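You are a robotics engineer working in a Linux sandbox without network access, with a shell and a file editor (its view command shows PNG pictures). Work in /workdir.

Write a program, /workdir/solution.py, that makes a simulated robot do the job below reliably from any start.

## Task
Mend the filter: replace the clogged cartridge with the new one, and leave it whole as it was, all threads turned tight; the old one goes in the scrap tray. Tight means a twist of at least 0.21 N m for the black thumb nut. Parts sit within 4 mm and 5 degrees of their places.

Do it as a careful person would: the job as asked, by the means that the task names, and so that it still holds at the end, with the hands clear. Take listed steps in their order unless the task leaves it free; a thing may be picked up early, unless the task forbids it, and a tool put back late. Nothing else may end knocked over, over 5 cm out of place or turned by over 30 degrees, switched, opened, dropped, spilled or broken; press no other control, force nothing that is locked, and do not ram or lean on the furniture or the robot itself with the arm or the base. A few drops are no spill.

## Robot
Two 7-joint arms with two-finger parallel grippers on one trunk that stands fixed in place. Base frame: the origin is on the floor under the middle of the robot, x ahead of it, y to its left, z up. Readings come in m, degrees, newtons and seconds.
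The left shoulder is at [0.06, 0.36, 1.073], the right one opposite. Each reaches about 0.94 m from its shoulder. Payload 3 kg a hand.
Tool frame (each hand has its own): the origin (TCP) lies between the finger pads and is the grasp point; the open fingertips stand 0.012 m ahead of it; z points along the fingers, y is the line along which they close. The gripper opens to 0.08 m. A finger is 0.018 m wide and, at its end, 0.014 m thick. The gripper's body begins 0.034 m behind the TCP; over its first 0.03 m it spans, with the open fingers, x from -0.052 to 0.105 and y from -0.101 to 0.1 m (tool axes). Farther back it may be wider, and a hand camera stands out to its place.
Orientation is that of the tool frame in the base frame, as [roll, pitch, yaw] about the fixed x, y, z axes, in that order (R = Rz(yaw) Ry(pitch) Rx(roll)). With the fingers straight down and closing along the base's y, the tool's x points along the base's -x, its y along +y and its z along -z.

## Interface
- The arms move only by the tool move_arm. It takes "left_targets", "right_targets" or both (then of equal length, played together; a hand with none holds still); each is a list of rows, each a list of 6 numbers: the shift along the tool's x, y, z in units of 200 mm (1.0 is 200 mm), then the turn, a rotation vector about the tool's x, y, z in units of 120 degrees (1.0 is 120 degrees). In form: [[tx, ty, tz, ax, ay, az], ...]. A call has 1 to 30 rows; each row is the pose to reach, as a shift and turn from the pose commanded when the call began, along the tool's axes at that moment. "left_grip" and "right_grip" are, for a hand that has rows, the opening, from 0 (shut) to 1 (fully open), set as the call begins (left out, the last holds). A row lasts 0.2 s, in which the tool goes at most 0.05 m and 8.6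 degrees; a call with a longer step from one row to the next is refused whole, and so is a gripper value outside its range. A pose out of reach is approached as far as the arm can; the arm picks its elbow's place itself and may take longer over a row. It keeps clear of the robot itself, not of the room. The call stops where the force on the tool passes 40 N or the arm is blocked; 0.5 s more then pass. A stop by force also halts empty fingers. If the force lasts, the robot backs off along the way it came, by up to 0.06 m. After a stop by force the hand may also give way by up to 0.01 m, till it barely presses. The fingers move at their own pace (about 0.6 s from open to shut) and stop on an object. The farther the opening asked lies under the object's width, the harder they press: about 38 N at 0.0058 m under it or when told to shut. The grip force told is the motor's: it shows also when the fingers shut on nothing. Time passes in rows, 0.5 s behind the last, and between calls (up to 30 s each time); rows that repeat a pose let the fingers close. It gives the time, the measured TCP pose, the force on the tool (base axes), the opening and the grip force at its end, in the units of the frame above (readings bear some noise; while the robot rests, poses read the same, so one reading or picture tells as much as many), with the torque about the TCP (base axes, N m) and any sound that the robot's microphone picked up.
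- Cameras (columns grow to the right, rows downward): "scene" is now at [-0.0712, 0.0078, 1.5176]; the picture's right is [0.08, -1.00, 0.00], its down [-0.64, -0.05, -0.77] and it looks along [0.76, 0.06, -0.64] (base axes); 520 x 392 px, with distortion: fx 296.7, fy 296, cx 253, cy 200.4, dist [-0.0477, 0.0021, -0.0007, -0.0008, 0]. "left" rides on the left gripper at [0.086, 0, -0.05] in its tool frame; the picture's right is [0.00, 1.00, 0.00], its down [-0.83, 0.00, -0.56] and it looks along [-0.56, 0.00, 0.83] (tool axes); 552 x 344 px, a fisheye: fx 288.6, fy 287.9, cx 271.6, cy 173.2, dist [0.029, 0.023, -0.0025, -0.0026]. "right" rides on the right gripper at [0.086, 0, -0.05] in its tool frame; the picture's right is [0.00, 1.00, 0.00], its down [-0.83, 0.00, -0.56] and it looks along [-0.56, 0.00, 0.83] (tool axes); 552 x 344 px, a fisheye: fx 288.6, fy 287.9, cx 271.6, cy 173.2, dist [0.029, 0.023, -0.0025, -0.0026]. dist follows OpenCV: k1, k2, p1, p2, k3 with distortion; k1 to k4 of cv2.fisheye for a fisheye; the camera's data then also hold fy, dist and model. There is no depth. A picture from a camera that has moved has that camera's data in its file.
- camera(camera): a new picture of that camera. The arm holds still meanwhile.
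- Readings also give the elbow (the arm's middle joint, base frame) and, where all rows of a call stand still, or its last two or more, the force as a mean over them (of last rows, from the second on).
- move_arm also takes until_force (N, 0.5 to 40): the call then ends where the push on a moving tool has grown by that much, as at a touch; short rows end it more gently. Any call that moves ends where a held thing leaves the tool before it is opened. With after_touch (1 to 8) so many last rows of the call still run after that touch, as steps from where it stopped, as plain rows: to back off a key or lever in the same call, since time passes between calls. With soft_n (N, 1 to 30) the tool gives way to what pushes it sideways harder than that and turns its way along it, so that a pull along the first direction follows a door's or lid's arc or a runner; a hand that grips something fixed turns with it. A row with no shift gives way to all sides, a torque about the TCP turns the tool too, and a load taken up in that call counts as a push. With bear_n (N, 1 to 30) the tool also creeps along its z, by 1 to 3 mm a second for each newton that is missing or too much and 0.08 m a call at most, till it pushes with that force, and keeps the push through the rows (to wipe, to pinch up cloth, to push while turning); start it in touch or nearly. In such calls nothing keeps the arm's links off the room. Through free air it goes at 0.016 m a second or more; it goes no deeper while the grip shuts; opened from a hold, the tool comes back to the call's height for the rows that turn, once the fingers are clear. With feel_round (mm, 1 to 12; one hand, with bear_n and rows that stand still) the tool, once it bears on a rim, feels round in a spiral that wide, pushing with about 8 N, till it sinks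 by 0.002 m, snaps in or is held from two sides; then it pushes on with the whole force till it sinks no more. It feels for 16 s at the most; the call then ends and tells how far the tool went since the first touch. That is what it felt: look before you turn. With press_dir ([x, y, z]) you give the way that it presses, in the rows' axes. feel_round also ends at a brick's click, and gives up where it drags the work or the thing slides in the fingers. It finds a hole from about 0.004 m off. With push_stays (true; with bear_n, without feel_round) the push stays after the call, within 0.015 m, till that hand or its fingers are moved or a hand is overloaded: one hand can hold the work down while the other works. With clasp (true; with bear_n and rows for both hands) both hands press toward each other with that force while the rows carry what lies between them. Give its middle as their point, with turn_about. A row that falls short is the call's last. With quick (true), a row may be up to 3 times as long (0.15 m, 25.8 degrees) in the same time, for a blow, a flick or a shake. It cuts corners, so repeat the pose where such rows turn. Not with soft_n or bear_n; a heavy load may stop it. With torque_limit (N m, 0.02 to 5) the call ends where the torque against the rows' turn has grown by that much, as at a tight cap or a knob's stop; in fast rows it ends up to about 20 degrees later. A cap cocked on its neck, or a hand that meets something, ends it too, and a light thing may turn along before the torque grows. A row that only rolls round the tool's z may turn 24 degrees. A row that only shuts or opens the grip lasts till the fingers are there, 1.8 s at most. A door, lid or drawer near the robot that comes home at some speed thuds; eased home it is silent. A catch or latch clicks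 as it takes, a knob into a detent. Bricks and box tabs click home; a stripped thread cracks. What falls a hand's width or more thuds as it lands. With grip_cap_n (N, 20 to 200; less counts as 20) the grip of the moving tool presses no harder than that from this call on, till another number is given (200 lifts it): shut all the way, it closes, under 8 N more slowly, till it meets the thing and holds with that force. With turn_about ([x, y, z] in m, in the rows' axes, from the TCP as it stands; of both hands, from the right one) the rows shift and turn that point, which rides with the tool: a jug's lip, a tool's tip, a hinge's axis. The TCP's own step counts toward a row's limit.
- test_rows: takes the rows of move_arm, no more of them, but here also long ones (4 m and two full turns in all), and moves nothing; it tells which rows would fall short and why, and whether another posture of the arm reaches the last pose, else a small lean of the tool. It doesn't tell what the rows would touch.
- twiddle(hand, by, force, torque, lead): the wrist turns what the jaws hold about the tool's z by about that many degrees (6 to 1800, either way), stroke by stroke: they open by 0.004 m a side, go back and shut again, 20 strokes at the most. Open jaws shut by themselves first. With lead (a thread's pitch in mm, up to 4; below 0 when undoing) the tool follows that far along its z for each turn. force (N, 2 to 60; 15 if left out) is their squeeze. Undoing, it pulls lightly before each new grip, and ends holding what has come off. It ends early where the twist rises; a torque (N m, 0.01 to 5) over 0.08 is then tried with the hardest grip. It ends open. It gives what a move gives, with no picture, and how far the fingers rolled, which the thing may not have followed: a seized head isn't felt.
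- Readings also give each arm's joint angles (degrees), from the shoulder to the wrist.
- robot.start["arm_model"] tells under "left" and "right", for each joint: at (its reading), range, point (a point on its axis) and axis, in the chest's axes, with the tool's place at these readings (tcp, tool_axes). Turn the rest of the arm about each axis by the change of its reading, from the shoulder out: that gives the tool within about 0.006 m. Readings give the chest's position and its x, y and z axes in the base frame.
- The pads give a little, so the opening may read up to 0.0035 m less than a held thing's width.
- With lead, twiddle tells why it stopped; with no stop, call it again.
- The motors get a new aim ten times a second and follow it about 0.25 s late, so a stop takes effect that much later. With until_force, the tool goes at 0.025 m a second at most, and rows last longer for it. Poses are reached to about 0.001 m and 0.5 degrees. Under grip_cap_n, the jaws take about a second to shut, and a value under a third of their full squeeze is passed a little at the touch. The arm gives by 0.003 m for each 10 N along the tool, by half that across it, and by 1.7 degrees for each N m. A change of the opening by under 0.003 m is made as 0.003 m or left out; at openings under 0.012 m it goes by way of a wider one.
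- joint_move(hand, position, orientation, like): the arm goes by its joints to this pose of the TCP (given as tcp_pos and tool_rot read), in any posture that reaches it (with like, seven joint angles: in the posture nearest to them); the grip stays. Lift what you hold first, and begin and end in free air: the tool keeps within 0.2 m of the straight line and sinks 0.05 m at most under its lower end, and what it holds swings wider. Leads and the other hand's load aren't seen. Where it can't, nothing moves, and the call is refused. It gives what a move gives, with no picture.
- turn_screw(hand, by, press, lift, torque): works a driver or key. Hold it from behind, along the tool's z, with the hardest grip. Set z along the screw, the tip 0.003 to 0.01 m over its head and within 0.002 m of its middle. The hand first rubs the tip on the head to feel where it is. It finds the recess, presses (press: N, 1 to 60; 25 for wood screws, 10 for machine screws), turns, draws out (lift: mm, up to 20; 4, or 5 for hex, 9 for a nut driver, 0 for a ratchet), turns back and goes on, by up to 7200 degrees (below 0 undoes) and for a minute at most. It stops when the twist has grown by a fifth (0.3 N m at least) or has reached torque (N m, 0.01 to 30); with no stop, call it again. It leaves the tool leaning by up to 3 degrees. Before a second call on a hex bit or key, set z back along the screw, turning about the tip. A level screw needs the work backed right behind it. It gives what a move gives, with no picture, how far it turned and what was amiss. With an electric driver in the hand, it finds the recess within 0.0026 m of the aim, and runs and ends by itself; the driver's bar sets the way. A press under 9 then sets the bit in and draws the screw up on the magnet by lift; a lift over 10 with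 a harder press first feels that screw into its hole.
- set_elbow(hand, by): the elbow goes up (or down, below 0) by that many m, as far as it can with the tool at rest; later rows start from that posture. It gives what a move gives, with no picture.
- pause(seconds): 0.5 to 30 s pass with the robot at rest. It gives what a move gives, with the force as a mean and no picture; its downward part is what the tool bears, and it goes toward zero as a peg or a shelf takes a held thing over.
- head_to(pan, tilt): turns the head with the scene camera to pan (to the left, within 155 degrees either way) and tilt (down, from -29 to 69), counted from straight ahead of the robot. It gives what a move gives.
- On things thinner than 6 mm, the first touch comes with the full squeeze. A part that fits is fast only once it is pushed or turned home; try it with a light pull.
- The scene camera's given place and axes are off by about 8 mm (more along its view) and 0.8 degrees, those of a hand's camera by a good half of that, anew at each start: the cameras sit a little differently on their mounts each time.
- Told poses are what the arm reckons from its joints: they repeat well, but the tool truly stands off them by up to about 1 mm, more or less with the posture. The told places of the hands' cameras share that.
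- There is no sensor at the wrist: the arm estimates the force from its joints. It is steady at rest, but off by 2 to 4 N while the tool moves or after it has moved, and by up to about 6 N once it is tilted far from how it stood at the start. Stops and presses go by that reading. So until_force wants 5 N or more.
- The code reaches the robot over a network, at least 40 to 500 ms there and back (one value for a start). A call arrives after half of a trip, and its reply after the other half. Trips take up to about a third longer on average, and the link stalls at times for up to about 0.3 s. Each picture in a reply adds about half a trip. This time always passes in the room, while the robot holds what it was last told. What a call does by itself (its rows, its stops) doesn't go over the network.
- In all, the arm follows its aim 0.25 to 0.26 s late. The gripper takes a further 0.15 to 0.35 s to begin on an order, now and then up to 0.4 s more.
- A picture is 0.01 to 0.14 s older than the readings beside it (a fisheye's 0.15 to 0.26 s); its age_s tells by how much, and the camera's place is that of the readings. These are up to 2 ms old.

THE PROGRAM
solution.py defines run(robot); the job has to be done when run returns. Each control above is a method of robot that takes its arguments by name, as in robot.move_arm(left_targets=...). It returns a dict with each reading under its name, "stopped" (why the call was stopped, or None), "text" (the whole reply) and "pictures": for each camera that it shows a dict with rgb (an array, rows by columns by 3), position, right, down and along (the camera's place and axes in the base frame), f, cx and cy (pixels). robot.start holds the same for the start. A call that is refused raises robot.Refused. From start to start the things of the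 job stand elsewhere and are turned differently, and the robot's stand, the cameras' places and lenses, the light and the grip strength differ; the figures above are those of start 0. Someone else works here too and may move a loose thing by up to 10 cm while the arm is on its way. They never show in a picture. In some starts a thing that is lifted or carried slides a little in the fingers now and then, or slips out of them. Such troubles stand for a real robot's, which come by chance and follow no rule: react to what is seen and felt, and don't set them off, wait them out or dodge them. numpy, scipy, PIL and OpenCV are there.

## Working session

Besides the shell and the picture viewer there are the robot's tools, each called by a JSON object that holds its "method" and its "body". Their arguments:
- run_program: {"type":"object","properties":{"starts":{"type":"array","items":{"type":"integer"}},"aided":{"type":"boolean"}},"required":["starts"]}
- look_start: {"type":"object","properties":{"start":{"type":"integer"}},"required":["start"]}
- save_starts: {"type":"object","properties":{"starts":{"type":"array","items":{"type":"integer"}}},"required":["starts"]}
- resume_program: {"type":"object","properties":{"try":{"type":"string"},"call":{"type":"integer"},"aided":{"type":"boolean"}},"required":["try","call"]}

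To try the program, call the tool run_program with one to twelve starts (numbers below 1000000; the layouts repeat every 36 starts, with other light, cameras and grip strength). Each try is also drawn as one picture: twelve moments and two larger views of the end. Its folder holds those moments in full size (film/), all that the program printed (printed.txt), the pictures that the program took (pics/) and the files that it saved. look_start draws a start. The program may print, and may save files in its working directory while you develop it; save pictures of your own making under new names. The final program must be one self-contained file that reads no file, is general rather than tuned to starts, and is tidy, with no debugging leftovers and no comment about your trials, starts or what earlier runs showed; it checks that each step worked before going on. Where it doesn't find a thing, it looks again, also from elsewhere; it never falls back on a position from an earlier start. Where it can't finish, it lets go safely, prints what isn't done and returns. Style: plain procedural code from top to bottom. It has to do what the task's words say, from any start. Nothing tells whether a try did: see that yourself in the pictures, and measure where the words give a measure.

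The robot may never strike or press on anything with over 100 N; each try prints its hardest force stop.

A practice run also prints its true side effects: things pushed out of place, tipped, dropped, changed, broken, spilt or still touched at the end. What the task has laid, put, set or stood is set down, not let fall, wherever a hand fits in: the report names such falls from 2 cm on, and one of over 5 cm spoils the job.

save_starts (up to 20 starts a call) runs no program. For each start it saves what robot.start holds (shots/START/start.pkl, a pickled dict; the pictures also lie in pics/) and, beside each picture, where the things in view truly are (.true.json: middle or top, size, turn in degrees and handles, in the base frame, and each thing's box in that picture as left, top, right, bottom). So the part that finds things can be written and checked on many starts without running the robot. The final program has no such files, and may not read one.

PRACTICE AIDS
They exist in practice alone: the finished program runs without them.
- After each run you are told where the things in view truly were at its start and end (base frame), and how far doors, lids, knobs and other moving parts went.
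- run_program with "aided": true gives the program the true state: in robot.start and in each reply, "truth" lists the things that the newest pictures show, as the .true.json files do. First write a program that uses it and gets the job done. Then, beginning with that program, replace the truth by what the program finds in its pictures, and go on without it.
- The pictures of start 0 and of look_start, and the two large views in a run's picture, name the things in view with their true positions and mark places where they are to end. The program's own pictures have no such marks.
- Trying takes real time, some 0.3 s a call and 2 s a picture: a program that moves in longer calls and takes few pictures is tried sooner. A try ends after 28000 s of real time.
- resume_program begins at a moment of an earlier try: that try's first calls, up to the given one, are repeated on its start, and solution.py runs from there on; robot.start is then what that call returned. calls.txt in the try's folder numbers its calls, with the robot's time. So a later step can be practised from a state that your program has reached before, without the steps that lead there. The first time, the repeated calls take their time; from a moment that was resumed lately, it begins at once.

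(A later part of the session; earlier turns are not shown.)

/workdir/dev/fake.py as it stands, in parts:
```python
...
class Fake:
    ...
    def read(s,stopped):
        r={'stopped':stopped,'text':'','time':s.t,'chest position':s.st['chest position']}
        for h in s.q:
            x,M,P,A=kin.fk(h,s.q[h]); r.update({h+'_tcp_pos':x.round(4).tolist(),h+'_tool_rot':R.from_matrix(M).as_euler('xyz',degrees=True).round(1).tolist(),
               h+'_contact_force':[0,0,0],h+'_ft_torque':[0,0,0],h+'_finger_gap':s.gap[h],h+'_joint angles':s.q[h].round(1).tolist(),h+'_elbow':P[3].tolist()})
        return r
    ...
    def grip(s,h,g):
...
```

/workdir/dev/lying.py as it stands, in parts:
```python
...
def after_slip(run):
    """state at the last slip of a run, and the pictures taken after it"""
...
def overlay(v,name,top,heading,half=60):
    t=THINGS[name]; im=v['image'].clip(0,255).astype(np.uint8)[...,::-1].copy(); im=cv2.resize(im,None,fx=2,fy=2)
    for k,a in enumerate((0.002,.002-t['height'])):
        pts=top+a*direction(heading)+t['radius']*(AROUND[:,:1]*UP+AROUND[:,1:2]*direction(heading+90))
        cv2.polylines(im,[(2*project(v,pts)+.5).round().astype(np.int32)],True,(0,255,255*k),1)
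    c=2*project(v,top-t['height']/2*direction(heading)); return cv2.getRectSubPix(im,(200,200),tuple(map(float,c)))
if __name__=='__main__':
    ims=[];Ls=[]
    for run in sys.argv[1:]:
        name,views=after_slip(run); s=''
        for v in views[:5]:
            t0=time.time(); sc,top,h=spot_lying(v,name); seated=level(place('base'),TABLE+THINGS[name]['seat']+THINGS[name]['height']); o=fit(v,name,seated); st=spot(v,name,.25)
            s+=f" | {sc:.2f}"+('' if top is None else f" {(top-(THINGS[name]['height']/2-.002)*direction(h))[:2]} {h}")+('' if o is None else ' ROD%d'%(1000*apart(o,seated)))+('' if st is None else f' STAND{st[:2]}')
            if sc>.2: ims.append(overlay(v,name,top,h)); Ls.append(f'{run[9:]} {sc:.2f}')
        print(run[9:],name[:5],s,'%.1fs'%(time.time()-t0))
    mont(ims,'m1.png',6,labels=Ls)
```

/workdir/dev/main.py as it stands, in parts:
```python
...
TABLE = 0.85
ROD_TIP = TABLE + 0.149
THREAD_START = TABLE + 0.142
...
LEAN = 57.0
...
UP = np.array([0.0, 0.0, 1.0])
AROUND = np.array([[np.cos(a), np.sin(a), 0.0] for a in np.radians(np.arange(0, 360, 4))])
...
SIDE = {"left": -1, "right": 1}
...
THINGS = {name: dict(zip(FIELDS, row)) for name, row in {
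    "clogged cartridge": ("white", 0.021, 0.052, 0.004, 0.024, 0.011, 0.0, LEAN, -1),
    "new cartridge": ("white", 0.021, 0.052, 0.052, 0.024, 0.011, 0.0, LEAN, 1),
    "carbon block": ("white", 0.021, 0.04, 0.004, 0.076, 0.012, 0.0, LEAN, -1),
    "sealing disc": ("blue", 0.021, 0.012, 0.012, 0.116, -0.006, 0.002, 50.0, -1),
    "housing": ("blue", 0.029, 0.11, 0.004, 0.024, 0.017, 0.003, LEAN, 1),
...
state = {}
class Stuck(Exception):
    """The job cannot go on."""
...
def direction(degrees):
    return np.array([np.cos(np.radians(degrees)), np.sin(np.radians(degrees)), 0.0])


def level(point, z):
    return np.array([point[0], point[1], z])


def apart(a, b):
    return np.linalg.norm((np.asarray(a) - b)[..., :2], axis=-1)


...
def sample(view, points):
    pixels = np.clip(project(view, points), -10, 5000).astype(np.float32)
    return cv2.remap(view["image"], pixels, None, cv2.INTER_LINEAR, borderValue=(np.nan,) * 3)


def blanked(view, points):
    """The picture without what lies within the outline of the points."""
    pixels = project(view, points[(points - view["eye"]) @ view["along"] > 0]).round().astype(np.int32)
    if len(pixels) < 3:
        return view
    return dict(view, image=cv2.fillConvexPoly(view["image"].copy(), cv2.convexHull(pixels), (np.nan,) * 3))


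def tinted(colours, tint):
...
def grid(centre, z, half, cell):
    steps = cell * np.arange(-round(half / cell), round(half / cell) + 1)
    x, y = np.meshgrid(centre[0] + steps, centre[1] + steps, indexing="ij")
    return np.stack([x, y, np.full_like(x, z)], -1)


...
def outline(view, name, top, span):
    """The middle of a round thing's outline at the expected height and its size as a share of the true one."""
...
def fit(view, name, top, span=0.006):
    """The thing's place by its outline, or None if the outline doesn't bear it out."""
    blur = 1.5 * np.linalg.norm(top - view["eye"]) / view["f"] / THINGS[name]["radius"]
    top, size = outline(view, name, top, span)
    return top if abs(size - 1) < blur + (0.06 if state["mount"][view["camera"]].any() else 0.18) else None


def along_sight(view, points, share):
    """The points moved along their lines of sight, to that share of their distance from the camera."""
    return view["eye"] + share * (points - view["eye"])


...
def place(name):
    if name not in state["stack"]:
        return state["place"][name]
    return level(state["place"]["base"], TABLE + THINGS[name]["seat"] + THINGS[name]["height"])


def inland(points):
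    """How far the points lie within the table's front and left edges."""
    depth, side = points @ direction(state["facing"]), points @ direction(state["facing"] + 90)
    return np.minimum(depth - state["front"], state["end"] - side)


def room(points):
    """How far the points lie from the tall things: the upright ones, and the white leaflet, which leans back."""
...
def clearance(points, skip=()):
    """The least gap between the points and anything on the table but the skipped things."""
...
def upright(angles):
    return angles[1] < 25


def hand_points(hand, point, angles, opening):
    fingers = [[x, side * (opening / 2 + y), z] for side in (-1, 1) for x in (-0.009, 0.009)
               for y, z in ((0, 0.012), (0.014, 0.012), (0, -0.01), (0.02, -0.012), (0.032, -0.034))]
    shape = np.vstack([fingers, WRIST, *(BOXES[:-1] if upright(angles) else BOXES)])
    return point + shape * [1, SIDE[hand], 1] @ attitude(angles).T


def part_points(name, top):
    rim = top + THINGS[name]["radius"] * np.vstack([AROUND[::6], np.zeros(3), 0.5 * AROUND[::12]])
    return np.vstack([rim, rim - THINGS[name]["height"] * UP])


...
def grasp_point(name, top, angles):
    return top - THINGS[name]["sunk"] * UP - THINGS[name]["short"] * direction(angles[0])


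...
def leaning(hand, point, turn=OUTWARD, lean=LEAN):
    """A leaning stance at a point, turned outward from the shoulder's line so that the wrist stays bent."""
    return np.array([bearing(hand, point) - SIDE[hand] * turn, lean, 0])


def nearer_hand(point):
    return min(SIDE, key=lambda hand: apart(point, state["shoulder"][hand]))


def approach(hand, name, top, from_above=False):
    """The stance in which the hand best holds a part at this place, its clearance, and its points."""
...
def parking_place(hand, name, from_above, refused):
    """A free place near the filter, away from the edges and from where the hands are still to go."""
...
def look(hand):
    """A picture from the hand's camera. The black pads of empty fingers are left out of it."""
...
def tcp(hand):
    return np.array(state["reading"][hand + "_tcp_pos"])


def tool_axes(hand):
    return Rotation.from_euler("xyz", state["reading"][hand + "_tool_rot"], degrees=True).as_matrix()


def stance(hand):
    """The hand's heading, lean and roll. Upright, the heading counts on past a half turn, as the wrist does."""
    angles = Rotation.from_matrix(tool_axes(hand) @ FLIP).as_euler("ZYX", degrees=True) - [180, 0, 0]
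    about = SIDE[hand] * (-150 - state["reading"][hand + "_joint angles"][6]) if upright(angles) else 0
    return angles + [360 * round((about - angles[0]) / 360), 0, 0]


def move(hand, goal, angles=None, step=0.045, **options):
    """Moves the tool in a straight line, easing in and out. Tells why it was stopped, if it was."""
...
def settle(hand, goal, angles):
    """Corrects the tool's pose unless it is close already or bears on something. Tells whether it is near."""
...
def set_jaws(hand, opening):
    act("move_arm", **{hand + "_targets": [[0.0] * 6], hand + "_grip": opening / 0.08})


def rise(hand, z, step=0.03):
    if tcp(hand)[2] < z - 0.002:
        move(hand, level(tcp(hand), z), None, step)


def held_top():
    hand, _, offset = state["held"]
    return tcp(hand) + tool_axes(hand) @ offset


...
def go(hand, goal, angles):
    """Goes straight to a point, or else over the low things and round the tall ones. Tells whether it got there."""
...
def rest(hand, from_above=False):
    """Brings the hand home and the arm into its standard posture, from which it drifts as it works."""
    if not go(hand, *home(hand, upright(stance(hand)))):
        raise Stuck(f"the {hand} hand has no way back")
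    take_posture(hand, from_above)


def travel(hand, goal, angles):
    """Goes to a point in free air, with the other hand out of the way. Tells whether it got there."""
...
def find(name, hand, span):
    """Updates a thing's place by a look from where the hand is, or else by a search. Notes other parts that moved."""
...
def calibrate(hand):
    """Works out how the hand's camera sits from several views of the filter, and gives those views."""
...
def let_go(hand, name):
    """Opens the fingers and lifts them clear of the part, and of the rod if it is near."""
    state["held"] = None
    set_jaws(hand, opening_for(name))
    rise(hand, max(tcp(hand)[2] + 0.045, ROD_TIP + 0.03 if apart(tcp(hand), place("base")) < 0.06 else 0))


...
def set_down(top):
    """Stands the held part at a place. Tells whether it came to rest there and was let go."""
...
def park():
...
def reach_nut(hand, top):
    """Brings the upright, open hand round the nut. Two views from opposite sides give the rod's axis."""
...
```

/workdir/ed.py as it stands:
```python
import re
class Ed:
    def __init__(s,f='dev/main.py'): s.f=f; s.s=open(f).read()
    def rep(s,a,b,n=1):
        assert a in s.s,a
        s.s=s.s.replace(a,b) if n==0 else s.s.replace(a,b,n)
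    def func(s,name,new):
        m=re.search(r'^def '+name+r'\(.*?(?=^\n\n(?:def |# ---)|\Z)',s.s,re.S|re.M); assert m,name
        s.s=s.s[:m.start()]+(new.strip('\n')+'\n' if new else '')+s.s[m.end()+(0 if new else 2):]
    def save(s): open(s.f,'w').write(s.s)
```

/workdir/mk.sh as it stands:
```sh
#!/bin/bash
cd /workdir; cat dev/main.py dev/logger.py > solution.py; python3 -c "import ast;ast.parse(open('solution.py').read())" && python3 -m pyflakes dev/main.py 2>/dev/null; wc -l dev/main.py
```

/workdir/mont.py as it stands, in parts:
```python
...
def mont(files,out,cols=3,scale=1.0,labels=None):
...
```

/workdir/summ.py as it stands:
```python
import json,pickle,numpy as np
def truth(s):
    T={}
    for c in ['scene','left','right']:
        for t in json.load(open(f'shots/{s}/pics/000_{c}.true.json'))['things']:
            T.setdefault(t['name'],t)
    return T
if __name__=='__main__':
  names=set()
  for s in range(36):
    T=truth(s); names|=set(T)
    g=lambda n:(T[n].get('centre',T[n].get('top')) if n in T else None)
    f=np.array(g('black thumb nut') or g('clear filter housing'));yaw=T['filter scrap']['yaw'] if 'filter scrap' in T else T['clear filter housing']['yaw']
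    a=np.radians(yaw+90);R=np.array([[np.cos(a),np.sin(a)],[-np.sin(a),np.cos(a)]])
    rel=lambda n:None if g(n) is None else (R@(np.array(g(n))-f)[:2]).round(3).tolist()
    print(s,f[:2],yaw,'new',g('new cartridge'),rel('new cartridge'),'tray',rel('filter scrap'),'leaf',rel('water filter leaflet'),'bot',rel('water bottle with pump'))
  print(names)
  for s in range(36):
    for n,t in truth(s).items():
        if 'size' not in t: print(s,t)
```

```bash
cd /workdir && grep -H "EMU" runs/020_*/log.txt | sed 's/runs.020_//; s/.log.txt: */ /' | cut -c1-170; for r in 010_start21 012_start55 014_start90 018_start114 020_start24; do echo $r; grep -B1 -m1 "! .*Slipped" runs/$r/log.txt | head -1 | sed 's/ J \[[^]]*\]//' | cut -c1-150; done; cat dev/fake.py | head -120
```

```text
start0 EMU sealing disc from rod tcp [-91, 22, 182] -> ([-296, 281, -844], 'tilt', 0)
start11 EMU housing from rod tcp [-3, -1, 257] -> ([1, 0, 79], 'tilt', 0)
start11 EMU housing from rod tcp [-4, 0, 231] -> ([-1, -1, 79], 'tilt', 0)
start11 EMU sealing disc from rod tcp [-56, 107, 183] -> ([26, 95, 6], 'tilt', 0)
start14 EMU thumb nut from table tcp [-89, -60, 59] -> ([-90, -61, 9], 'tilt', 0)
start14 EMU housing from rod tcp [-4, 0, 257] -> ([0, 0, 79], 'tilt', 0)
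start14 EMU sealing disc from rod tcp [-76, 107, 182] -> ([-36, 70, 17], 'tilt', 35)
start16 EMU thumb nut from rod tcp [5, -91, 178] -> ([57, -110, 9], 'tilt', 0)
start16 EMU housing from rod tcp [-3, 0, 209] -> ([0, 0, 79], 'tilt', 0)
start16 EMU sealing disc from rod tcp [-3, 0, 181] -> ([0, -1, 122], 'tilt', 0)
start2 EMU housing from rod tcp [-3, -1, 257] -> ([-1, 0, 79], 'tilt', 0)
start2 EMU housing from rod tcp [-3, -1, 176] -> ([0, 0, 79], 'tilt', 0)
start2 EMU sealing disc from rod tcp [-74, 107, 182] -> ([-74, 111, 6], 'tilt', 0)
start2 EMU clogged cartridge from rod tcp [-1, 0, 147] -> ([1, 0, 50], 'tilt', 0)
start2 EMU clogged cartridge from rod tcp [0, 0, 169] -> ([0, 0, 50], 'tilt', 0)
start20 EMU thumb nut from rod tcp [-108, -55, 179] -> ([-77, -41, 9], 'tilt', 0)
start20 EMU housing from rod tcp [11, -150, 257] -> ([79, -166, 29], 'tilt', 90)
start27 EMU housing from rod tcp [10, -135, 256] -> ([93, -62, 29], 'tilt', 90)
start33 EMU thumb nut from table tcp [-90, -75, 59] -> ([-91, -77, 9], 'tilt', 0)
start33 EMU housing from rod tcp [9, -134, 258] -> ([-1, -2, 100], 'tilt', 7)
start4 EMU housing from rod tcp [-4, -138, 257] -> ([-1, -41, 157], 'tilt', 46)
start7 EMU housing from rod tcp [25, -139, 257] -> ([14, -140, 29], 'tilt', 90)
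start9 EMU housing from rod tcp [-2, -1, 199] -> ([-1, 0, 79], 'tilt', 0)
start9 EMU sealing disc from rod tcp [-61, 120, 181] -> ([-40, 78, 6], 'tilt', 0)
start9 EMU carbon block from rod tcp [-105, 45, 192] -> ([-137, 61, 20], 'tilt', 90)
010_start21
  #108 mv L rows=11 t=388 [0.7164 -0.0500 1.0074] h-20.2 l56.9 gap7.2 F [0, -4, -2] STOP:stopped in row 8 (left hand): the held thing left the tool; t
012_start55
   #234 mv R rows=12 t=590 [0.6922 -0.1233 1.0410] h-12.8 l57.2 gap3.2 F [-4, 0, 1] STOP:stopped in row 7 (right hand): the held thing left the tool; 
014_start90
  #77 mv R rows=18 t=330 [0.7134 -0.0498 1.0224] h-1.4 l57.0 gap13.8  F [0, 1, -2] STOP:stopped in row 8 (right hand): the held thing left the tool; t
018_start114
  #120 mv L rows=18 t=415 [0.7662 0.0494 0.9615] h-2.4 l56.9 gap31.5  F [2, 2, 0] STOP:stopped in row 7 (left hand): the held thing left the tool; the
020_start24
  #106 mv L rows=11 t=400 [0.7679 0.1002 1.0415] h7.2 l56.9 gap30.9  F [-2, 0, 0] STOP:stopped in row 11 (left hand): the held thing left the tool; th
"""Offline stand-in for the robot: min-norm IK, ray-cast pictures, clearance metrics."""
import sys; sys.path.insert(0,'dev'); sys.path.insert(0,'.')
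import pickle, numpy as np, cv2, os, traceback, time
from scipy.spatial.transform import Rotation as R
import kin
from summ import truth
Z=np.array([0,0,1.])
def dirn(a): return np.array([np.cos(np.radians(a)),np.sin(np.radians(a)),0])
class Refused(Exception): pass
P_={ # radius,height,seat,top colour,side colour,band
 'clogged cartridge':(.0205,.052,.024,(215,215,210),(130,95,45),.004),'new cartridge':(.0205,.052,.024,(220,220,215),(200,200,195),.052),
 'carbon block':(.0205,.04,.076,(215,215,210),(25,25,25),.004),'sealing disc':(.0205,.012,.116,(30,80,180),(25,65,150),.012),
 'housing':(.0285,.11,.024,(25,70,170),(120,125,135),.004),'thumb nut':(.016,.018,.134,(28,28,28),(20,20,20),.018)}
RAYS={}
def rays(p):
    key=(p['model'],p['f'])
    if key not in RAYS:
        h,w=p['rgb'].shape[:2]; u,v=np.meshgrid((np.arange(w)-p['cx'])/p['f'],(np.arange(h)-p['cy'])/p['fy']); k=p['dist']
        rd=np.hypot(u,v)+1e-9; t=rd.copy()
        for i in range(12): t=rd/(1+k[0]*t**2+k[1]*t**4+k[2]*t**6+k[3]*t**8) if i else t*.9
        RAYS[key]=np.stack([u/rd*np.sin(t),v/rd*np.sin(t),np.cos(t)],-1).reshape(-1,3).astype(np.float32)
    return RAYS[key]
def box(x0,x1,y0,y1,z0,z1,n=(3,9,3)): return np.mgrid[x0:x1:n[0]*1j,y0:y1:n[1]*1j,z0:z1:n[2]*1j].reshape(3,-1).T
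HANDP=np.vstack([box(-.03,.03,-.1,.1,-.1,-.037),box(-.052,-.032,-.03,.03,-.091,-.046,(2,3,2)),box(.032,.108,-.02,.02,-.089,-.055,(5,3,2))])
class Fake:
    Refused=Refused
    def __init__(s,layout,seed=0,trouble=0):
        s.rng=np.random.default_rng(seed*100+layout); s.trouble=trouble; s.layout=layout
        st=pickle.load(open(f'shots/{layout}/start.pkl','rb')); T=truth(layout); s.st=st
        s.F=np.array(T['clear filter housing']['centre'])*[1,1,0]; a=T['filter scrap']['yaw']+90; s.X,s.Y=dirn(a),dirn(a+90)
        s.base=s.F.copy(); s.tray=np.array(T['filter scrap']['top'])*[1,1,0]
        s.stack=['clogged cartridge','carbon block','sealing disc','housing','thumb nut']
        s.top={n:s.F+Z*(.85+P_[n][2]+P_[n][1]) for n in s.stack}; s.top['new cartridge']=np.array(T['new cartridge']['centre'])+.026*Z
        s.leaf=(s.rng.uniform(.095,.125),s.rng.uniform(-.04,.02)) if layout not in (18,13) else (.117,.015)
        s.q={h:np.array(st[h+'_joint angles']) for h in ('left','right')}; s.gap={h:.08 for h in s.q}; s.cmd={h:kin.fk(h,s.q[h])[:2] for h in s.q}
        s.held=None; s.t=0; s.n=0; s.low={}; s.notes=[]; s.screwed=True; s.tight=False; s.slip=None; s.events=0
        s.mount={h:(s.rng.normal(0,.0025,3),s.rng.normal(0,.004,3)) for h in s.q}
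        s.start=dict(s.read(None),arm_model=st['arm_model'],pictures={'scene':st['pictures']['scene'],**{h:s.picture(h) for h in s.q}})
    def rel(s,p): return np.stack([(p-s.F)@s.X,(p-s.F)@s.Y,p[...,2]],-1)
    def read(s,stopped):
        r={'stopped':stopped,'text':'','time':s.t,'chest position':s.st['chest position']}
        for h in s.q:
            x,M,P,A=kin.fk(h,s.q[h]); r.update({h+'_tcp_pos':x.round(4).tolist(),h+'_tool_rot':R.from_matrix(M).as_euler('xyz',degrees=True).round(1).tolist(),
               h+'_contact_force':[0,0,0],h+'_ft_torque':[0,0,0],h+'_finger_gap':s.gap[h],h+'_joint angles':s.q[h].round(1).tolist(),h+'_elbow':P[3].tolist()})
        return r
    # ---- pictures
    def picture(s,h):
        x,M,_,_=kin.fk(h,s.q[h]); p=dict(s.st['pictures'][h]); ax=M@np.array([[0,1,0],[-.829,0,-.559],[-.559,0,.829]]).T; pos=x+M@[.086,0,-.05]
        p.update(position=pos,right=ax[:,0],down=ax[:,1],along=ax[:,2])
        eye=(pos+ax@s.mount[h][0]).astype(np.float32); D=rays(p)@(ax@R.from_rotvec(s.mount[h][1]).as_matrix()).T.astype(np.float32)
        depth=np.full(len(D),9,np.float32); col=np.tile(np.float32([150,120,75]),(len(D),1))
        def put(i,t,c):
            k=(t>0)&(t<depth[i]); depth[i[k]]=t[k]; col[i[k]]=c
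        allI=np.arange(len(D))
        def plane(p0,n,inside,c):
            with np.errstate(all='ignore'):
                t=((p0-eye)@n/(D@n.astype(np.float32))).astype(np.float32); k=inside(s.rel(eye+D*t[:,None])); put(allI[k],t[k],c)
        def cyl(top,r,hh,ct,cs,band=0,bore=0):
            c=top-hh/2*Z-eye; d=np.linalg.norm(c); rr=np.hypot(r,hh/2)
            i=allI[D@(c/d).astype(np.float32)>np.sqrt(1-(rr/d)**2)] if d>rr else allI
            d=D[i]; o=eye-top
            with np.errstate(all='ignore'):
                t=-o[2]/d[:,2]; q=np.hypot(o[0]+t*d[:,0],o[1]+t*d[:,1]); k=(q<r)&(q>=bore); put(i[k],t[k],ct); k=q<bore; put(i[k],t[k],(50,50,50))
                a=d[:,0]**2+d[:,1]**2; b=o[0]*d[:,0]+o[1]*d[:,1]; t=(-b-np.sqrt(b*b-a*(o[0]**2+o[1]**2-r*r)))/a; z=o[2]+t*d[:,2]
                k=(z<0)&(z>=-band); put(i[k],t[k],np.array(ct)*.9); k=(z<-band)&(z>-hh); put(i[k],t[k],cs)
        plane(s.F+.85*Z,Z,lambda r:(r[:,0]>-.155)&(r[:,0]<.3)&(r[:,1]<.305),(135,48,33))
        plane(s.F+.31*s.X,s.X,lambda r:r[:,2]>0,(170,168,165))
        n=s.X*.866-Z*.5; plane(s.F+s.leaf[0]*s.X+.85*Z,n,lambda r:(r[:,2]>.85)&(r[:,2]<1.115)&(abs(r[:,1]-s.leaf[1])<.21),(190,186,175))
        tr=s.rel(s.tray)
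        for z in (.854,.859,.864,.868,.872,.876): plane(s.F+z*Z,Z,lambda r:(abs(r[:,0]-tr[0])<.045)&(abs(r[:,1]-tr[1])<.055)&((z<.86)|(abs(r[:,0]-tr[0])>.04)|(abs(r[:,1]-tr[1])>.05)),(190,100,20))
        cyl(s.F+.12*s.X-.47*s.Y+1.17*Z,.135,.32,(50,120,160),(45,75,110)); cyl(s.base+.8675*Z,.0654,.0175,(185,185,188),(140,60,45)); cyl(s.base+.999*Z,.003,.13,(150,150,150),(120,120,120))
        for nme,t in s.top.items():
            r,hh,_,ct,cs,band=P_[nme]; cyl(t,r,hh,ct,cs,band,.004)
        for sg in (-1,1):
            for z in (.004,-.01,-.024): cyl(x+M@[0,sg*(s.gap[h]/2+.009-min(z,0)*.4),z]+.008*Z,.009,.016,(35,35,35),(30,30,30))
        im=cv2.GaussianBlur(col.reshape(*p['rgb'].shape),(0,0),.9)+s.rng.normal(0,2,p['rgb'].shape).astype(np.float32)
        p['rgb']=im.clip(0,255).astype(np.uint8); s.lastpic=p['rgb']; return p
    def camera(s,camera): s.n+=1; s.t+=.5; return dict(s.read(None),pictures={camera:s.picture(camera)})
    # ---- clearances
    def body(s,h):
        x,M,P,A=kin.fk(h,s.q[h]); up=A[5]*(1 if h=='right' else -1); fa=A[4]*np.sign(A[4]@(P[4]-P[3])); z=M[:,2]
        sp=[(P[0]+(P[3]-P[0])*t,.065) for t in (.5,.75,1)]+[(P[3]+A[3]*t,.06) for t in (-.06,.06)]+[(P[4]-fa*t,.06) for t in (.2,.25,.3)]
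        sp+=[(P[4]-fa*t+up*.075,.045) for t in (0,.05,.1,.15)]+[(P[4]+up*t,.055) for t in (-.01,.03,.07)]+[(x-z*t,.047) for t in (.13,.17,.21,.245)]
        fg=np.array([[a,sg*(s.gap[h]/2+y),zz] for sg in (-1,1) for a in (-.009,.009) for y,zz in ((0.001,.012),(.014,.012),(.02,-.012),(.03,-.034))])
        pts=x+np.vstack([HANDP,fg])@M.T
        return np.vstack([[p for p,r in sp],pts]),np.r_[[r for p,r in sp],np.zeros(len(pts))],len(sp),x
    def mark(s,key,v):
        if v<s.low.get(key,(9,))[0]: s.low[key]=(v,s.n)
    def check(s,h):
        p,rad,na,x=s.body(h); hn=s.held[1] if s.held and s.held[0]==h else None
        if hn:
            ring=s.top[hn]+P_[hn][0]*np.array([dirn(a) for a in range(0,360,45)]); p=np.vstack([p,ring,ring-P_[hn][1]*Z]); rad=np.r_[rad,np.zeros(16)]
        r=s.rel(p); nb=len(p)-(16 if hn else 0)
        def boxd(lo,hi,q=r):
            d=np.maximum(np.array(lo)-q,q-np.array(hi)); return np.linalg.norm(np.maximum(d,0),axis=1)+np.minimum(d.max(1),0)
        def cyld(c,rr,z0,z1):
            d=np.stack([np.linalg.norm((p-c)[:,:2],axis=1)-rr,np.maximum(z0-p[:,2],p[:,2]-z1)],1); return np.linalg.norm(np.maximum(d,0),axis=1)+np.minimum(d.max(1),0)
        B=s.F+.12*s.X-.47*s.Y; lq=np.stack([(r[:,0]-s.leaf[0])*.866-(r[:,2]-.85)*.5,r[:,1]-s.leaf[1],(r[:,0]-s.leaf[0])*.5+(r[:,2]-.85)*.866],1)
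        D={'bottle':np.minimum.reduce([cyld(B,.135,.85,1.18),cyld(B,.085,.85,1.23),cyld(B,.04,.85,1.39),boxd((-.092,-.485,1.27),(.1,-.455,1.335))]),
           'leaf':boxd((0,-.21,0),(.004,.21,.306),lq),'wall':.31-r[:,0],'chair':boxd((.12,.33,0),(.26,.8,.95)),'table':boxd((-.155,-2,0),(.3,.305,.85))[:nb],
           'base':np.minimum(cyld(s.base,.0654,.85,.868),boxd((.044,-.01,.85),(.07,.085,.932),s.rel(p-s.base+s.F)))[:nb],'rod':cyld(s.base,.003,.85,.999)[:nb]}
        tr=s.rel(s.tray); D['tray']=boxd((tr[0]-.045,tr[1]-.055,.85),(tr[0]+.045,tr[1]+.055,.876))[:nb-16 if np.linalg.norm((x-s.tray)[:2])<.02 else nb if hn=='clogged cartridge' else None]
        for n,t in s.top.items():
            near=np.linalg.norm((t-x)[:2])<.012
            if n!=hn and not near: D['part']=np.minimum(D.get('part',9),cyld(t,P_[n][0],t[2]-P_[n][1],t[2]))
        for k,d in D.items():
            d=d-rad[:len(d)]; s.mark(k,d[na:].min()); s.mark(k+'A',d[:na].min())
        o='left' if h=='right' else 'right'; po,ro,_,_=s.body(o); s.mark('arms',(np.linalg.norm(p[:,None]-po[None],axis=2)-rad[:,None]-ro[None]).min())
        s.mark('trunk',(np.minimum(boxd((-.2,-.25,0),(.1,.25,1.2),p),np.linalg.norm(p-[-.1,0,1.5],axis=1)-.13)-rad)[2:].min())
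        m=np.minimum(s.q[h]-kin.LIM[:,0],kin.LIM[:,1]-s.q[h]); s.mark('lim%d'%(m.argmin()+1),m.min()/1000); s.mark('J6',s.q[h][5]/1000)
    def support(s,n,top):
        d=np.linalg.norm((top-s.base)[:2])
        if d<.003:
            if n=='thumb nut': return .992
            return .85+P_[n][2] if n=='housing' else max([.874]+[s.top[k][2] for k in s.stack if k!=n])
        if d<P_[n][0]+.003 and top[2]-P_[n][1]>.99: return .999
        if d<.0654+P_[n][0]: return .8675
        return .854 if np.linalg.norm((top-s.tray)[:2])<.05 else .85
    def drop(s,why):
        n=s.held[1]; s.held=None; z=s.support(n,s.top[n]); fall=s.top[n][2]-P_[n][1]-z
```

```bash
cd /workdir && cp dev/main.py dev/main_v3b.py && cat > t.py <<'EOF'
from ed import Ed
e=Ed()
e.rep('''def spot(view, name, span):''','''def bared(view, name):
    """The picture without the filter and without the loose parts, but for the named one."""
    view = blanked(view, part_points("housing", level(place("base"), ROD_TIP + 0.01)))
    for other in state["place"].keys() - {name, "base", "tray", *state["stack"]}:
        view = blanked(view, part_points(other, place(other)))
    return view


def spot(view, name, span):''')
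e.rep('''    if name not in ("base", "tray"):
        view = blanked(view, part_points("housing", level(place("base"), ROD_TIP + 0.01)))
    score = likeness''','''    view = view if name in ("base", "tray") else bared(view, name)
    score = likeness''')
e.func('spot_lying','''
def spot_lying(views, name):
    """How much the best match looks like the part on its side, where its top is and in which heading that points."""
    thing = THINGS[name]
    radius, length = thing["radius"], thing["height"]
    views = [blanked(bared(view, name), part_points("base", place("base"))) for view in views]
    tops = grid(place(name), TABLE + radius, 0.24, 0.003)
    votes = sum(tinted(sample(view, tops + radius * UP), thing["tint"]) for view in views)
    tops = tops[(votes > 1) & (inland(tops) > 0) & (room(tops) > -0.02)]
    stations, arc = np.linspace(0, 0.004 - length, 5), radius * AROUND[[-12, -6, 0, 6, 12]]
    back = [[x, y, z] for x in stations for z, y, _ in arc]
    sides = [[x, side * (radius + 0.007), 0] for x in stations for side in (-1, 1)]
    ends = [[x, y, way * z] for way in (-1, 1) for x in (0.006, -length - 0.002) for z, y, _ in arc]
    matches = [(0, None, None)]
    for heading in range(0, 360, 6) if len(tops) else ():
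        turn, total = Rotation.from_euler("z", heading, degrees=True), 0
        for view in views:
            body, beside, beyond = (sample(view, tops[:, None] + turn.apply(part)) for part in (back, sides, ends))
            own = tinted(body, thing["tint"])
            score = own[:, :5].mean(1) * (1 if name == "housing" else own[:, -5:].mean(1))
            score *= tinted(beside, "wood").mean(1) * tinted(beyond, "wood").reshape(-1, 2, 10).max(1).mean(1)
            contrast = np.linalg.norm(body - np.median(beside, axis=1, keepdims=True), axis=2)
            total = total + score * np.tanh(np.nan_to_num(contrast) / 25).mean(1)
        matches.append((total.max(), tops[total.argmax()], heading))
    return max(matches, key=lambda match: match[0])
''')
e.save()
EOF
python3 t.py && python3 - <<'EOF'
import re
s=open('/workdir/dev/lying.py').read()
i=s.index("if __name__")
s=s[:i]+'''if __name__=='__main__':
    ims=[];Ls=[]
    for run in sys.argv[1:]:
        name,views=after_slip(run); views=views[:5]; t0=time.time()
        if run=='019_start140': views=after_slip(run)[1]; views=[views[0]]+views[2:]
        sc,top,h=spot_lying(views,name); t=time.time()-t0
        st=[spot(v,name,.25) for v in views]
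        print(run[9:],name[:5],len(views),'%.2f'%sc,None if top is None else (top-(THINGS[name]['height']/2-.002)*direction(h)-place('base'))[:2],h,'%.1fs'%t,'STAND',[None if x is None else (x-place('base'))[:2] for x in st])
        if top is not None:
            for v in views[:3]: ims.append(overlay(v,name,top,h)); Ls.append(f'{run[9:]} {sc:.2f}')
    mont(ims,'m1.png',6,labels=Ls)
'''
open('/workdir/dev/lying.py','w').write(s)
EOF
python3 dev/lying.py 019_start140 020_start7 020_start20 020_start27 020_start9 020_start4 020_start33 020_start16 020_start24 020_start14 020_start11 020_start2
```

```text
140 new c 6 2.60 [ 0.005 -0.122] 60 25.7s STAND [None, None, None, None, None, None]
7 housi 5 1.67 [ 0.017 -0.135] 306 1.5s STAND [None, None, None, None, None]
20 housi 5 1.87 [ 0.075 -0.169] 282 2.9s STAND [None, None, None, None, None]
27 housi 5 1.10 [ 0.074 -0.17 ] 90 2.2s STAND [None, None, None, None, None]
9 carbo 5 1.41 [0.106 0.138] 276 18.0s STAND [None, None, None, None, None]
4 housi 2 0.20 [ 0.119 -0.172] 72 0.2s STAND [array([ 0.069, -0.057]), None]
33 housi 5 0.56 [ 0.089 -0.153] 60 0.9s STAND [None, None, None, None, None]
16 seali 5 0.00 None None 0.1s STAND [None, None, None, None, None]
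24 carbo 5 1.13 [0.106 0.117] 96 19.2s STAND [None, None, None, None, None]
14 seali 5 1.35 [-0.046  0.079] 120 1.9s STAND [array([-0.029,  0.07 ]), None, array([-0.029,  0.071]), None, array([-0.029,  0.07 ])]
11 seali 5 3.60 [-0.012  0.124] 114 1.1s STAND [array([0.026, 0.096]), array([0.027, 0.095]), array([0.027, 0.095]), array([0.027, 0.095]), array([0.027, 0.095])]
2 clogg 4 1.30 [0.101 0.151] 78 9.8s STAND [None, None, None, None]
```

View /workdir/m1.png

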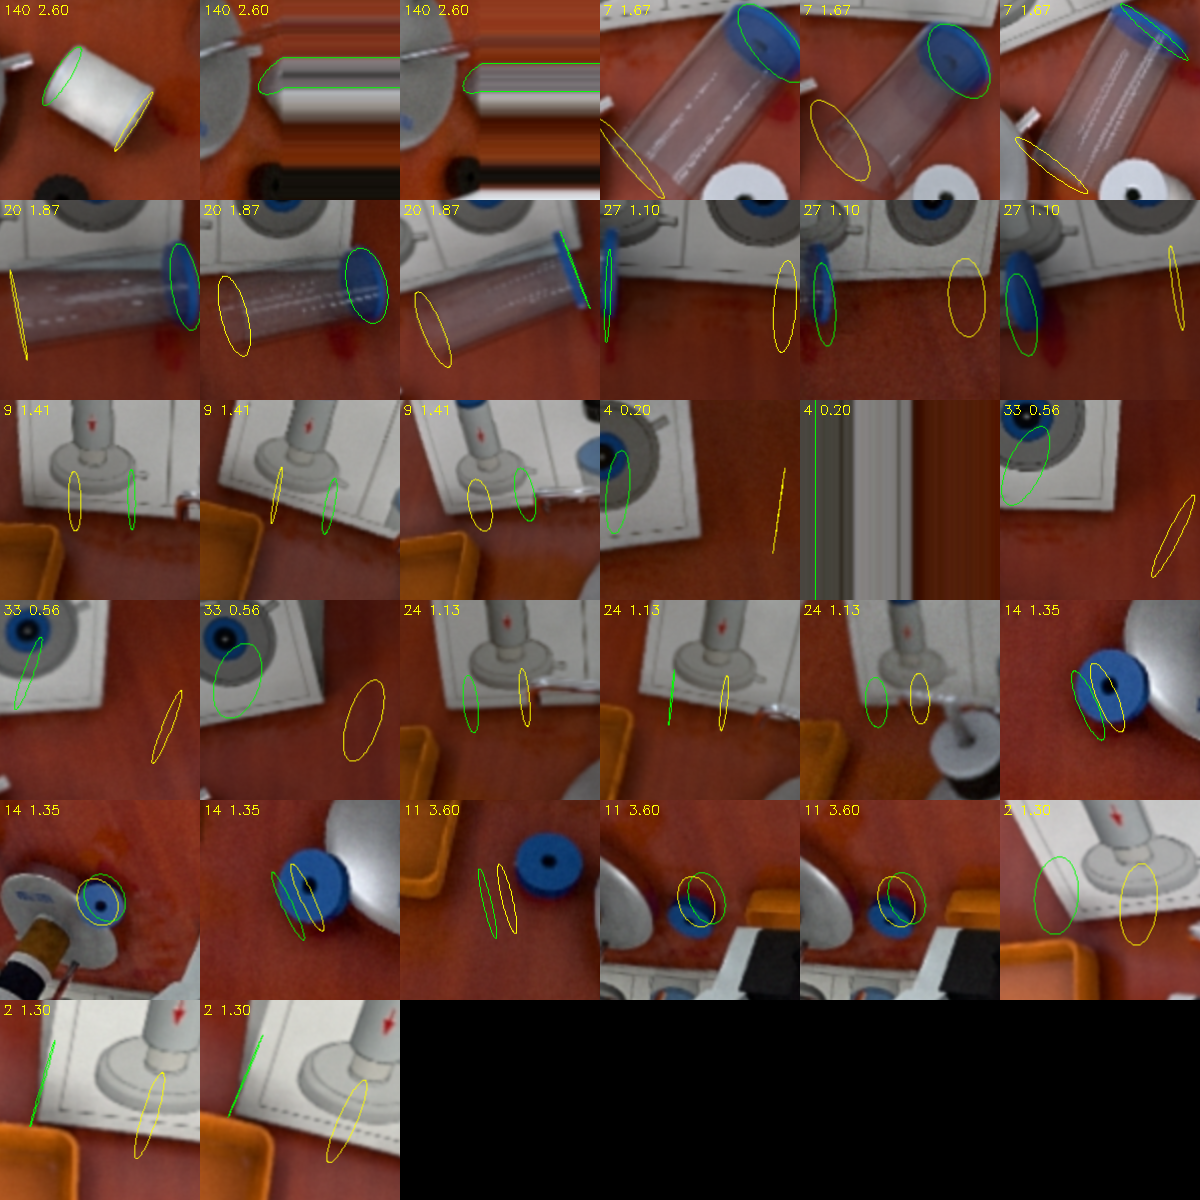

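```bash
cd /workdir && cat > t.py <<'EOF'
from ed import Ed
e=Ed()
e.func('spot_lying','''
def spot_lying(views, name):
    """How much the best match looks like the part on its side, its middle, and the heading in which its top points."""
    thing = THINGS[name]
    radius, length = thing["radius"], thing["height"]
    views = [blanked(bared(view, name), part_points("base", place("base"))) for view in views]
    tops = grid(place(name), TABLE + radius, 0.24, 0.003)
    votes = sum(tinted(sample(view, tops + radius * UP), thing["tint"]) for view in views)
    tops = tops[(votes > 1) & (inland(tops) > 0) & (room(tops) > radius)]
    stations, arc = np.linspace(0, 0.004 - length, 5), radius * AROUND[[-12, -6, 0, 6, 12]]
    back = [[x, y, z] for x in stations for z, y, _ in arc]
    sides = [[x, side * (radius + 0.007), 0] for x in stations for side in (-1, 1)]
    ends = [[x, y, way * z] for way in (-1, 1) for x in (0.006, -length - 0.002) for z, y, _ in arc]
    matches = [(0, None, None)]
    for heading in range(0, 360, 6) if len(tops) else ():
        turn, total = Rotation.from_euler("z", heading, degrees=True), 0
        for view in views:
            body, beside, beyond = (sample(view, tops[:, None] + turn.apply(part)) for part in (back, sides, ends))
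            own = tinted(body, thing["tint"])
            score = own[:, :5].mean(1) * (1 if name == "housing" else own[:, -5:].mean(1))
            score *= tinted(beside, "wood").mean(1) * tinted(beyond, "wood").reshape(-1, 2, 10).max(1).mean(1)
            contrast = np.linalg.norm(body - np.median(beside, axis=1, keepdims=True), axis=2)
            total = total + score * np.tanh(np.nan_to_num(contrast) / 25).mean(1)
        matches.append((total.max(), tops[total.argmax()] + stations.mean() * direction(heading), heading))
    return max(matches, key=lambda match: match[0])
''')
e.rep('''def inland(points):''','''def landing(name):
    """Where the top of a part comes to rest that is let down over the rod."""
    thing = THINGS[name]
    return level(place("base"), (THREAD_START if name == "thumb nut" else TABLE + thing["seat"]) + thing["height"])


def inland(points):''')
e.func('search','''
def viewpoints(name):
    """Pictures of a thing's last place, one by one, from several places along the table's front."""
    along, ahead = direction(state["facing"] + 90), direction(state["facing"])
    for shift, height in ((0, 0.22), (0.12, 0.26), (-0.12, 0.26), (0.3, 0.26), (-0.3, 0.26)):
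        side = np.clip(place(name) @ along + shift, place("base") @ along - 0.36, state["end"])
        point = level(side * along + (state["front"] - 0.01) * ahead, TABLE + height)
        hand = nearer_hand(point)
        if not (state["held"] and state["held"][0] == hand) and travel(hand, point, leaning(hand, point)):
            yield look(hand)


def search(name, span=0.25):
    """Looks for a thing that stands on the table within the span round its last place. Tells whether it is found."""
    for view in viewpoints(name):
        found = spot(view, name, span)
        if found is not None:
            state["place"][name] = found
            return True
    return False
''')
e.rep('''    elif not search(name):
        raise Stuck(f"the {name} is not to be seen standing on the table")''','''    elif not (search(name) or stand_up(name) or search(name, 0.6)):
        raise Stuck(f"the {name} is not to be found where a hand can take it")''')
e.rep('(search("base") and calibrate(hand))','(search("base", 0.45) and calibrate(hand))')
e.rep('''def take(name, wanted_gap):''','''def grip(hand, name, top, goal, angles):
    """Lowers the open hand round a part and shuts it. Tells whether it holds the part."""
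    move(hand, level(goal, tcp(hand)[2]), angles)
    if not move(hand, goal, angles, until_force=14) and settle(hand, goal, angles):
        offset = (top - tcp(hand)) @ tool_axes(hand)
        set_jaws(hand, 0)
        if abs(state["reading"][hand + "_finger_gap"] - 2 * THINGS[name]["radius"]) < 0.004:
            state["held"] = hand, name, offset
            return True
    let_go(hand, name)
    return False


def take(name, wanted_gap):''')
e.rep('''    top = place(name)
    goal = grasp_point(name, top, angles)
    move(hand, level(goal, hover[2]), angles)
    if not move(hand, goal, angles, until_force=14) and settle(hand, goal, angles):
        offset = (top - tcp(hand)) @ tool_axes(hand)
        set_jaws(hand, 0)
        if abs(state["reading"][hand + "_finger_gap"] - 2 * THINGS[name]["radius"]) < 0.004:
            state["held"] = hand, name, offset
            return True
    let_go(hand, name)
    return False
''','''    return grip(hand, name, place(name), grasp_point(name, place(name), angles), angles)
''')
e.func('lift','''
def lift():
    """Lifts the held part off the table, or off the rod."""
    hand, name, _ = state["held"]
    floor = (ROD_TIP if apart(held_top(), place("base")) < 0.02 else TABLE) + THINGS[name]["height"]
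    rise(hand, tcp(hand)[2] + floor + 0.022 - held_top()[2], 0.012)
    if held_top()[2] < floor + 0.011:
        raise Stuck(f"the {name} does not come free")
    if name in state["stack"]:
        state["stack"].remove(name)
''')
e.rep('''def set_down(top):
    """Stands the held part at a place. Tells whether it came to rest there and was let go."""''','''def set_down(top, slack):
    """Stands the held part at a place, and lets go if it touches down within the slack. Tells whether it did."""''')
e.rep('goal[2] + 0.009:','goal[2] + slack:')
e.rep('''    for _ in range(4):
        refused.append(parking_place(hand, name, upright(stance(hand)), refused))
        if set_down(refused[-1]):''','''    for slack in SLACKS:
        refused.append(parking_place(hand, name, upright(stance(hand)), refused))
        if set_down(refused[-1], slack):''')
e.rep('''    for _ in range(3):
        angles = approach(hand, name, place("tray")''','''    for slack in SLACKS:
        angles = approach(hand, name, place("tray")''')
e.rep('''THINGS[name]["height"])):
            return in_tray''','''THINGS[name]["height"]), slack):
            return in_tray''')
e.rep('''CELL = 0.004
''','''CELL = 0.004
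SLACKS = (0.009, 0.018, 0.018, 0.025)
''')
e.rep('''def aim_at_rod(angles):''','''def check_grip(view):
    """Updates where the held part sits in the fingers. One that has slid down in them looks smaller."""
    hand, name, _ = state["held"]
    top, size = outline(view, name, held_top(), 0.006)
    if 0.8 < size < 1.1:
        top = along_sight(view, top, 1 / size) if size < 0.975 else top
        state["held"] = hand, name, (top - tcp(hand)) @ tool_axes(hand)


def aim_at_rod(angles):''')
e.rep('''        top = fit(view, name, held_top(), 0.005)
        if top is not None:
            state["held"] = hand, name, (top - tcp(hand)) @ tool_axes(hand)
''','''        check_grip(view)
''')
e.rep('''                move(hand, goal, angles, 0.02)
                move(hand, goal - 0.007''','''                rise(hand, goal[2])
                move(hand, goal, angles, 0.02)
                move(hand, goal - 0.007''')
e.rep('''    seat = (THREAD_START if name == "thumb nut" else TABLE + thing["seat"]) + thing["height"]
    angles = approach(hand, name, level(place("base"), seat))[0]
''','''    angles = approach(hand, name, landing(name))[0]
''')
e.rep('''        goal = level(place("base"), seat - 0.0015) - attitude''','''        goal = landing(name) - 0.0015 * UP - attitude''')
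e.rep('held_top()[2] < seat + 0.002','held_top()[2] < landing(name)[2] + 0.002')
e.rep('''        rise(hand, tcp(hand)[2] + ROD_TIP + 0.015 + thing["height"] - held_top()[2], 0.012)
    park()''','''        lift()
    park()''')
e.rep('''    hand, name, _ = state["held"]
    thing = THINGS[name]
    angles = approach(hand, name, landing''','''    hand, name, _ = state["held"]
    angles = approach(hand, name, landing''')
e.rep('level(released, TABLE + thing["height"])','level(released, TABLE + THINGS[name]["height"])')
e.func('recover','''
def stand_up(name):
    """Looks for a tall part that has fallen over, takes it by its top end and stands it up. Tells whether it did."""
    thing = THINGS[name]
    score, middle, heading = spot_lying(list(viewpoints(name)), name) if thing["height"] > 0.03 else (0, None, None)
    ways = []
    for way in (heading, heading + 180)[:1 if name == "housing" else 2] if score > 0.8 else ():
        top = middle + thing["height"] / 2 * direction(way)
        goal = top - thing["sunk"] * direction(way)
        for hand, side in SIDE.items():
            angles = np.array([-side * (-side * way % 360), LEAN - 83, 0])
            reach = apart(goal + 0.12 * direction(way), state["shoulder"][hand])
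            if abs(angles[0]) < 267 and clearance(hand_points(hand, goal, angles, 0.08), {name}) > 0:
                ways.append((reach, hand, top, goal, angles))
    for _, hand, top, goal, angles in sorted(ways, key=lambda way: way[0])[:2]:
        state["place"][name] = level(middle, TABLE + 2 * thing["radius"])
        rest(hand, True)
        set_jaws(hand, 0.08)
        if travel(hand, goal + 0.08 * UP, angles) and grip(hand, name, top, goal, angles):
            try:
                rise(hand, ROD_TIP + 0.05, 0.02)
                rest(hand)
                park()
            except Slipped:
                recover()
            return True
    return False


def recover():
    """Frees the hand after a slip and finds out where the part has gone."""
    hand, name, _ = state["held"]
    top, height = held_top(), THINGS[name]["height"]
    print(f"The {name} slipped out of the fingers.")
    let_go(hand, name)
    if name in state["stack"]:
        state["stack"].remove(name)
    state["place"][name] = level(top, TABLE + height)
    on_rod = apart(top, place("base")) < 0.008 and top[2] - height < ROD_TIP - 0.004
    if not on_rod and apart(top, place("base")) < 0.08:
        seen = (fit(view, name, landing(name)) for view in viewpoints("base"))
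        on_rod = any(top is not None and apart(top, place("base")) < 0.004 for top in seen)
    if on_rod:
        state["stack"].append(name)
    else:
        find(name, hand, 0.1)
''')
e.rep('''    start, axes, first = tcp(hand), tool_axes(hand), stance(hand)
''','''    start, axes, first = tcp(hand), tool_axes(hand), stance(hand)
    step = min(step, 0.025) if state["held"] else step
''')
e.rep('''    reach_nut(hand, THREAD_START + THINGS[name]["height"])''','''    reach_nut(hand, landing(name)[2])''')
e.save()
EOF
python3 t.py && ./mk.sh && awk 'length>120' dev/main.py; sed -i 's/(top-(THINGS\[name\]\[.height.\]\/2-.002)\*direction(h)-place/(top-place/; s/overlay(v,name,top,h))/overlay(v,name,top+(THINGS[name]["height"]\/2-.002)*direction(h),h))/' dev/lying.py;  python3 dev/lying.py 019_start140 020_start7 020_start20 020_start27 020_start9 020_start4 020_start33 020_start24 020_start2; grep -n "truly\|new cartridge" runs/019_start140/calls.txt | head -3; sed -n 140,148p runs/019_start140/calls.txt | cut -c1-160
```

```text
1108 dev/main.py
140 new c 6 2.60 [ 0.005 -0.122] 60 15.1s STAND [None, None, None, None, None, None]
7 housi 5 1.67 [ 0.017 -0.135] 306 1.4s STAND [None, None, None, None, None]
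20 housi 5 1.87 [ 0.075 -0.169] 282 1.4s STAND [None, None, None, None, None]
27 housi 5 1.10 [ 0.074 -0.17 ] 90 1.0s STAND [None, None, None, None, None]
9 carbo 5 1.27 [0.1   0.137] 114 8.5s STAND [None, None, None, None, None]
4 housi 2 0.00 None None 0.0s STAND [array([ 0.069, -0.057]), None]
33 housi 5 0.00 None None 0.1s STAND [None, None, None, None, None]
24 carbo 5 1.13 [0.106 0.117] 96 10.2s STAND [None, None, None, None, None]
2 clogg 4 1.26 [0.096 0.153] 96 5.0s STAND [None, None, None, None]
140 487.2 s camera
141 488.5 s move_arm
142 491.1 s move_arm
143 493.1 s move_arm
144 494.3 s move_arm
145 497.0 s move_arm
146 498.6 s move_arm
147 500.0 s move_arm
148 501.9 s move_arm
```

```bash
cd /workdir && cat > t.py <<'EOF'
from ed import Ed
e=Ed()
e.rep('''    sides = [[x, side * (radius + 0.007), 0] for x in stations for side in (-1, 1)]''','''    sides = [[x, side * (radius + 0.007), 0] for side in (-1, 1) for x in stations]''')
e.rep('''            score *= tinted(beside, "wood").mean(1) * tinted(beyond, "wood").reshape(-1, 2, 10).max(1).mean(1)
''','''            score *= tinted(beside, "wood").reshape(-1, 2, 5).mean(2).min(1)
            score *= tinted(beyond, "wood").reshape(-1, 2, 10).max(1).mean(1)
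''')
e.save()
EOF
python3 t.py && python3 dev/lying.py 019_start140 020_start7 020_start20 020_start27 020_start9 020_start4 020_start33 020_start24 020_start2; grep -n "cam" runs/019_start140/log.txt | wc -l; grep -n "calibrate {\|set_down \[\|< chart" runs/019_start140/log.txt | cut -c1-220; grep -n "EMU" -B3 runs/020_start7/log.txt | cut -c1-120; tail -3 runs/020_start7/calls.txt
```

```text
140 new c 6 2.23 [ 0.008 -0.122] 60 14.8s STAND [None, None, None, None, None, None]
7 housi 5 1.60 [ 0.017 -0.135] 306 1.2s STAND [None, None, None, None, None]
20 housi 5 1.24 [ 0.091 -0.27 ] 102 1.3s STAND [None, None, None, None, None]
27 housi 5 0.76 [ 0.049 -0.165] 66 0.6s STAND [None, None, None, None, None]
9 carbo 5 0.68 [0.04  0.291] 342 6.7s STAND [None, None, None, None, None]
4 housi 2 0.00 None None 0.0s STAND [array([ 0.069, -0.057]), None]
33 housi 5 0.00 None None 0.1s STAND [None, None, None, None, None]
24 carbo 5 0.51 [0.115 0.143] 144 9.0s STAND [None, None, None, None, None]
2 clogg 4 0.57 [0.105 0.153] 150 4.2s STAND [None, None, None, None]
28
9: < chart {} [0.7160 0.0520 0.8675] 0 0.568 0.360
28: < calibrate {'right': [3.9, 2.6, -12.4, -0.2, 4.5, -6.7]} [0.7157 0.0500 0.8675] 0 0.568 0.360
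49: < calibrate {'left': [-0.3, 0.6, -4.0, 5.1, 6.6, -6.6], 'right': [3.9, 2.6, -12.4, -0.2, 4.5, -6.7]} [0.7161 0.0497 0.8675] 0 0.568 0.360
51: < chart {'left': [-0.3, 0.6, -4.0, 5.1, 6.6, -6.6], 'right': [3.9, 2.6, -12.4, -0.2, 4.5, -6.7]} [0.7161 0.0497 0.8675] 0 0.568 0.358
73: < chart {'left': [-0.3, 0.6, -4.0, 5.1, 6.6, -6.6], 'right': [3.9, 2.6, -12.4, -0.2, 4.5, -6.7]} [0.7161 0.0497 0.8675] 0 0.568 0.358
98:  > set_down [0.6559 -0.0555 0.8680]
124:  > set_down [0.7906 -0.1601 0.9600]
150:  > set_down [0.6561 0.1696 0.8620]
176:  > set_down [0.6112 0.1097 0.8900]
204:  > set_down [0.7491 0.2637 0.9060]
125-  > set_down [0.7455 -0.1998 0.9600]
126-   #73 cam scene
127-   #1073 cam right
128:   EMU housing from rod tcp [25, -139, 257] -> ([14, -140, 29], 'tilt', 90)
96 380.4 s pause
97 380.6 s camera
98 382.8 s move_arm
```

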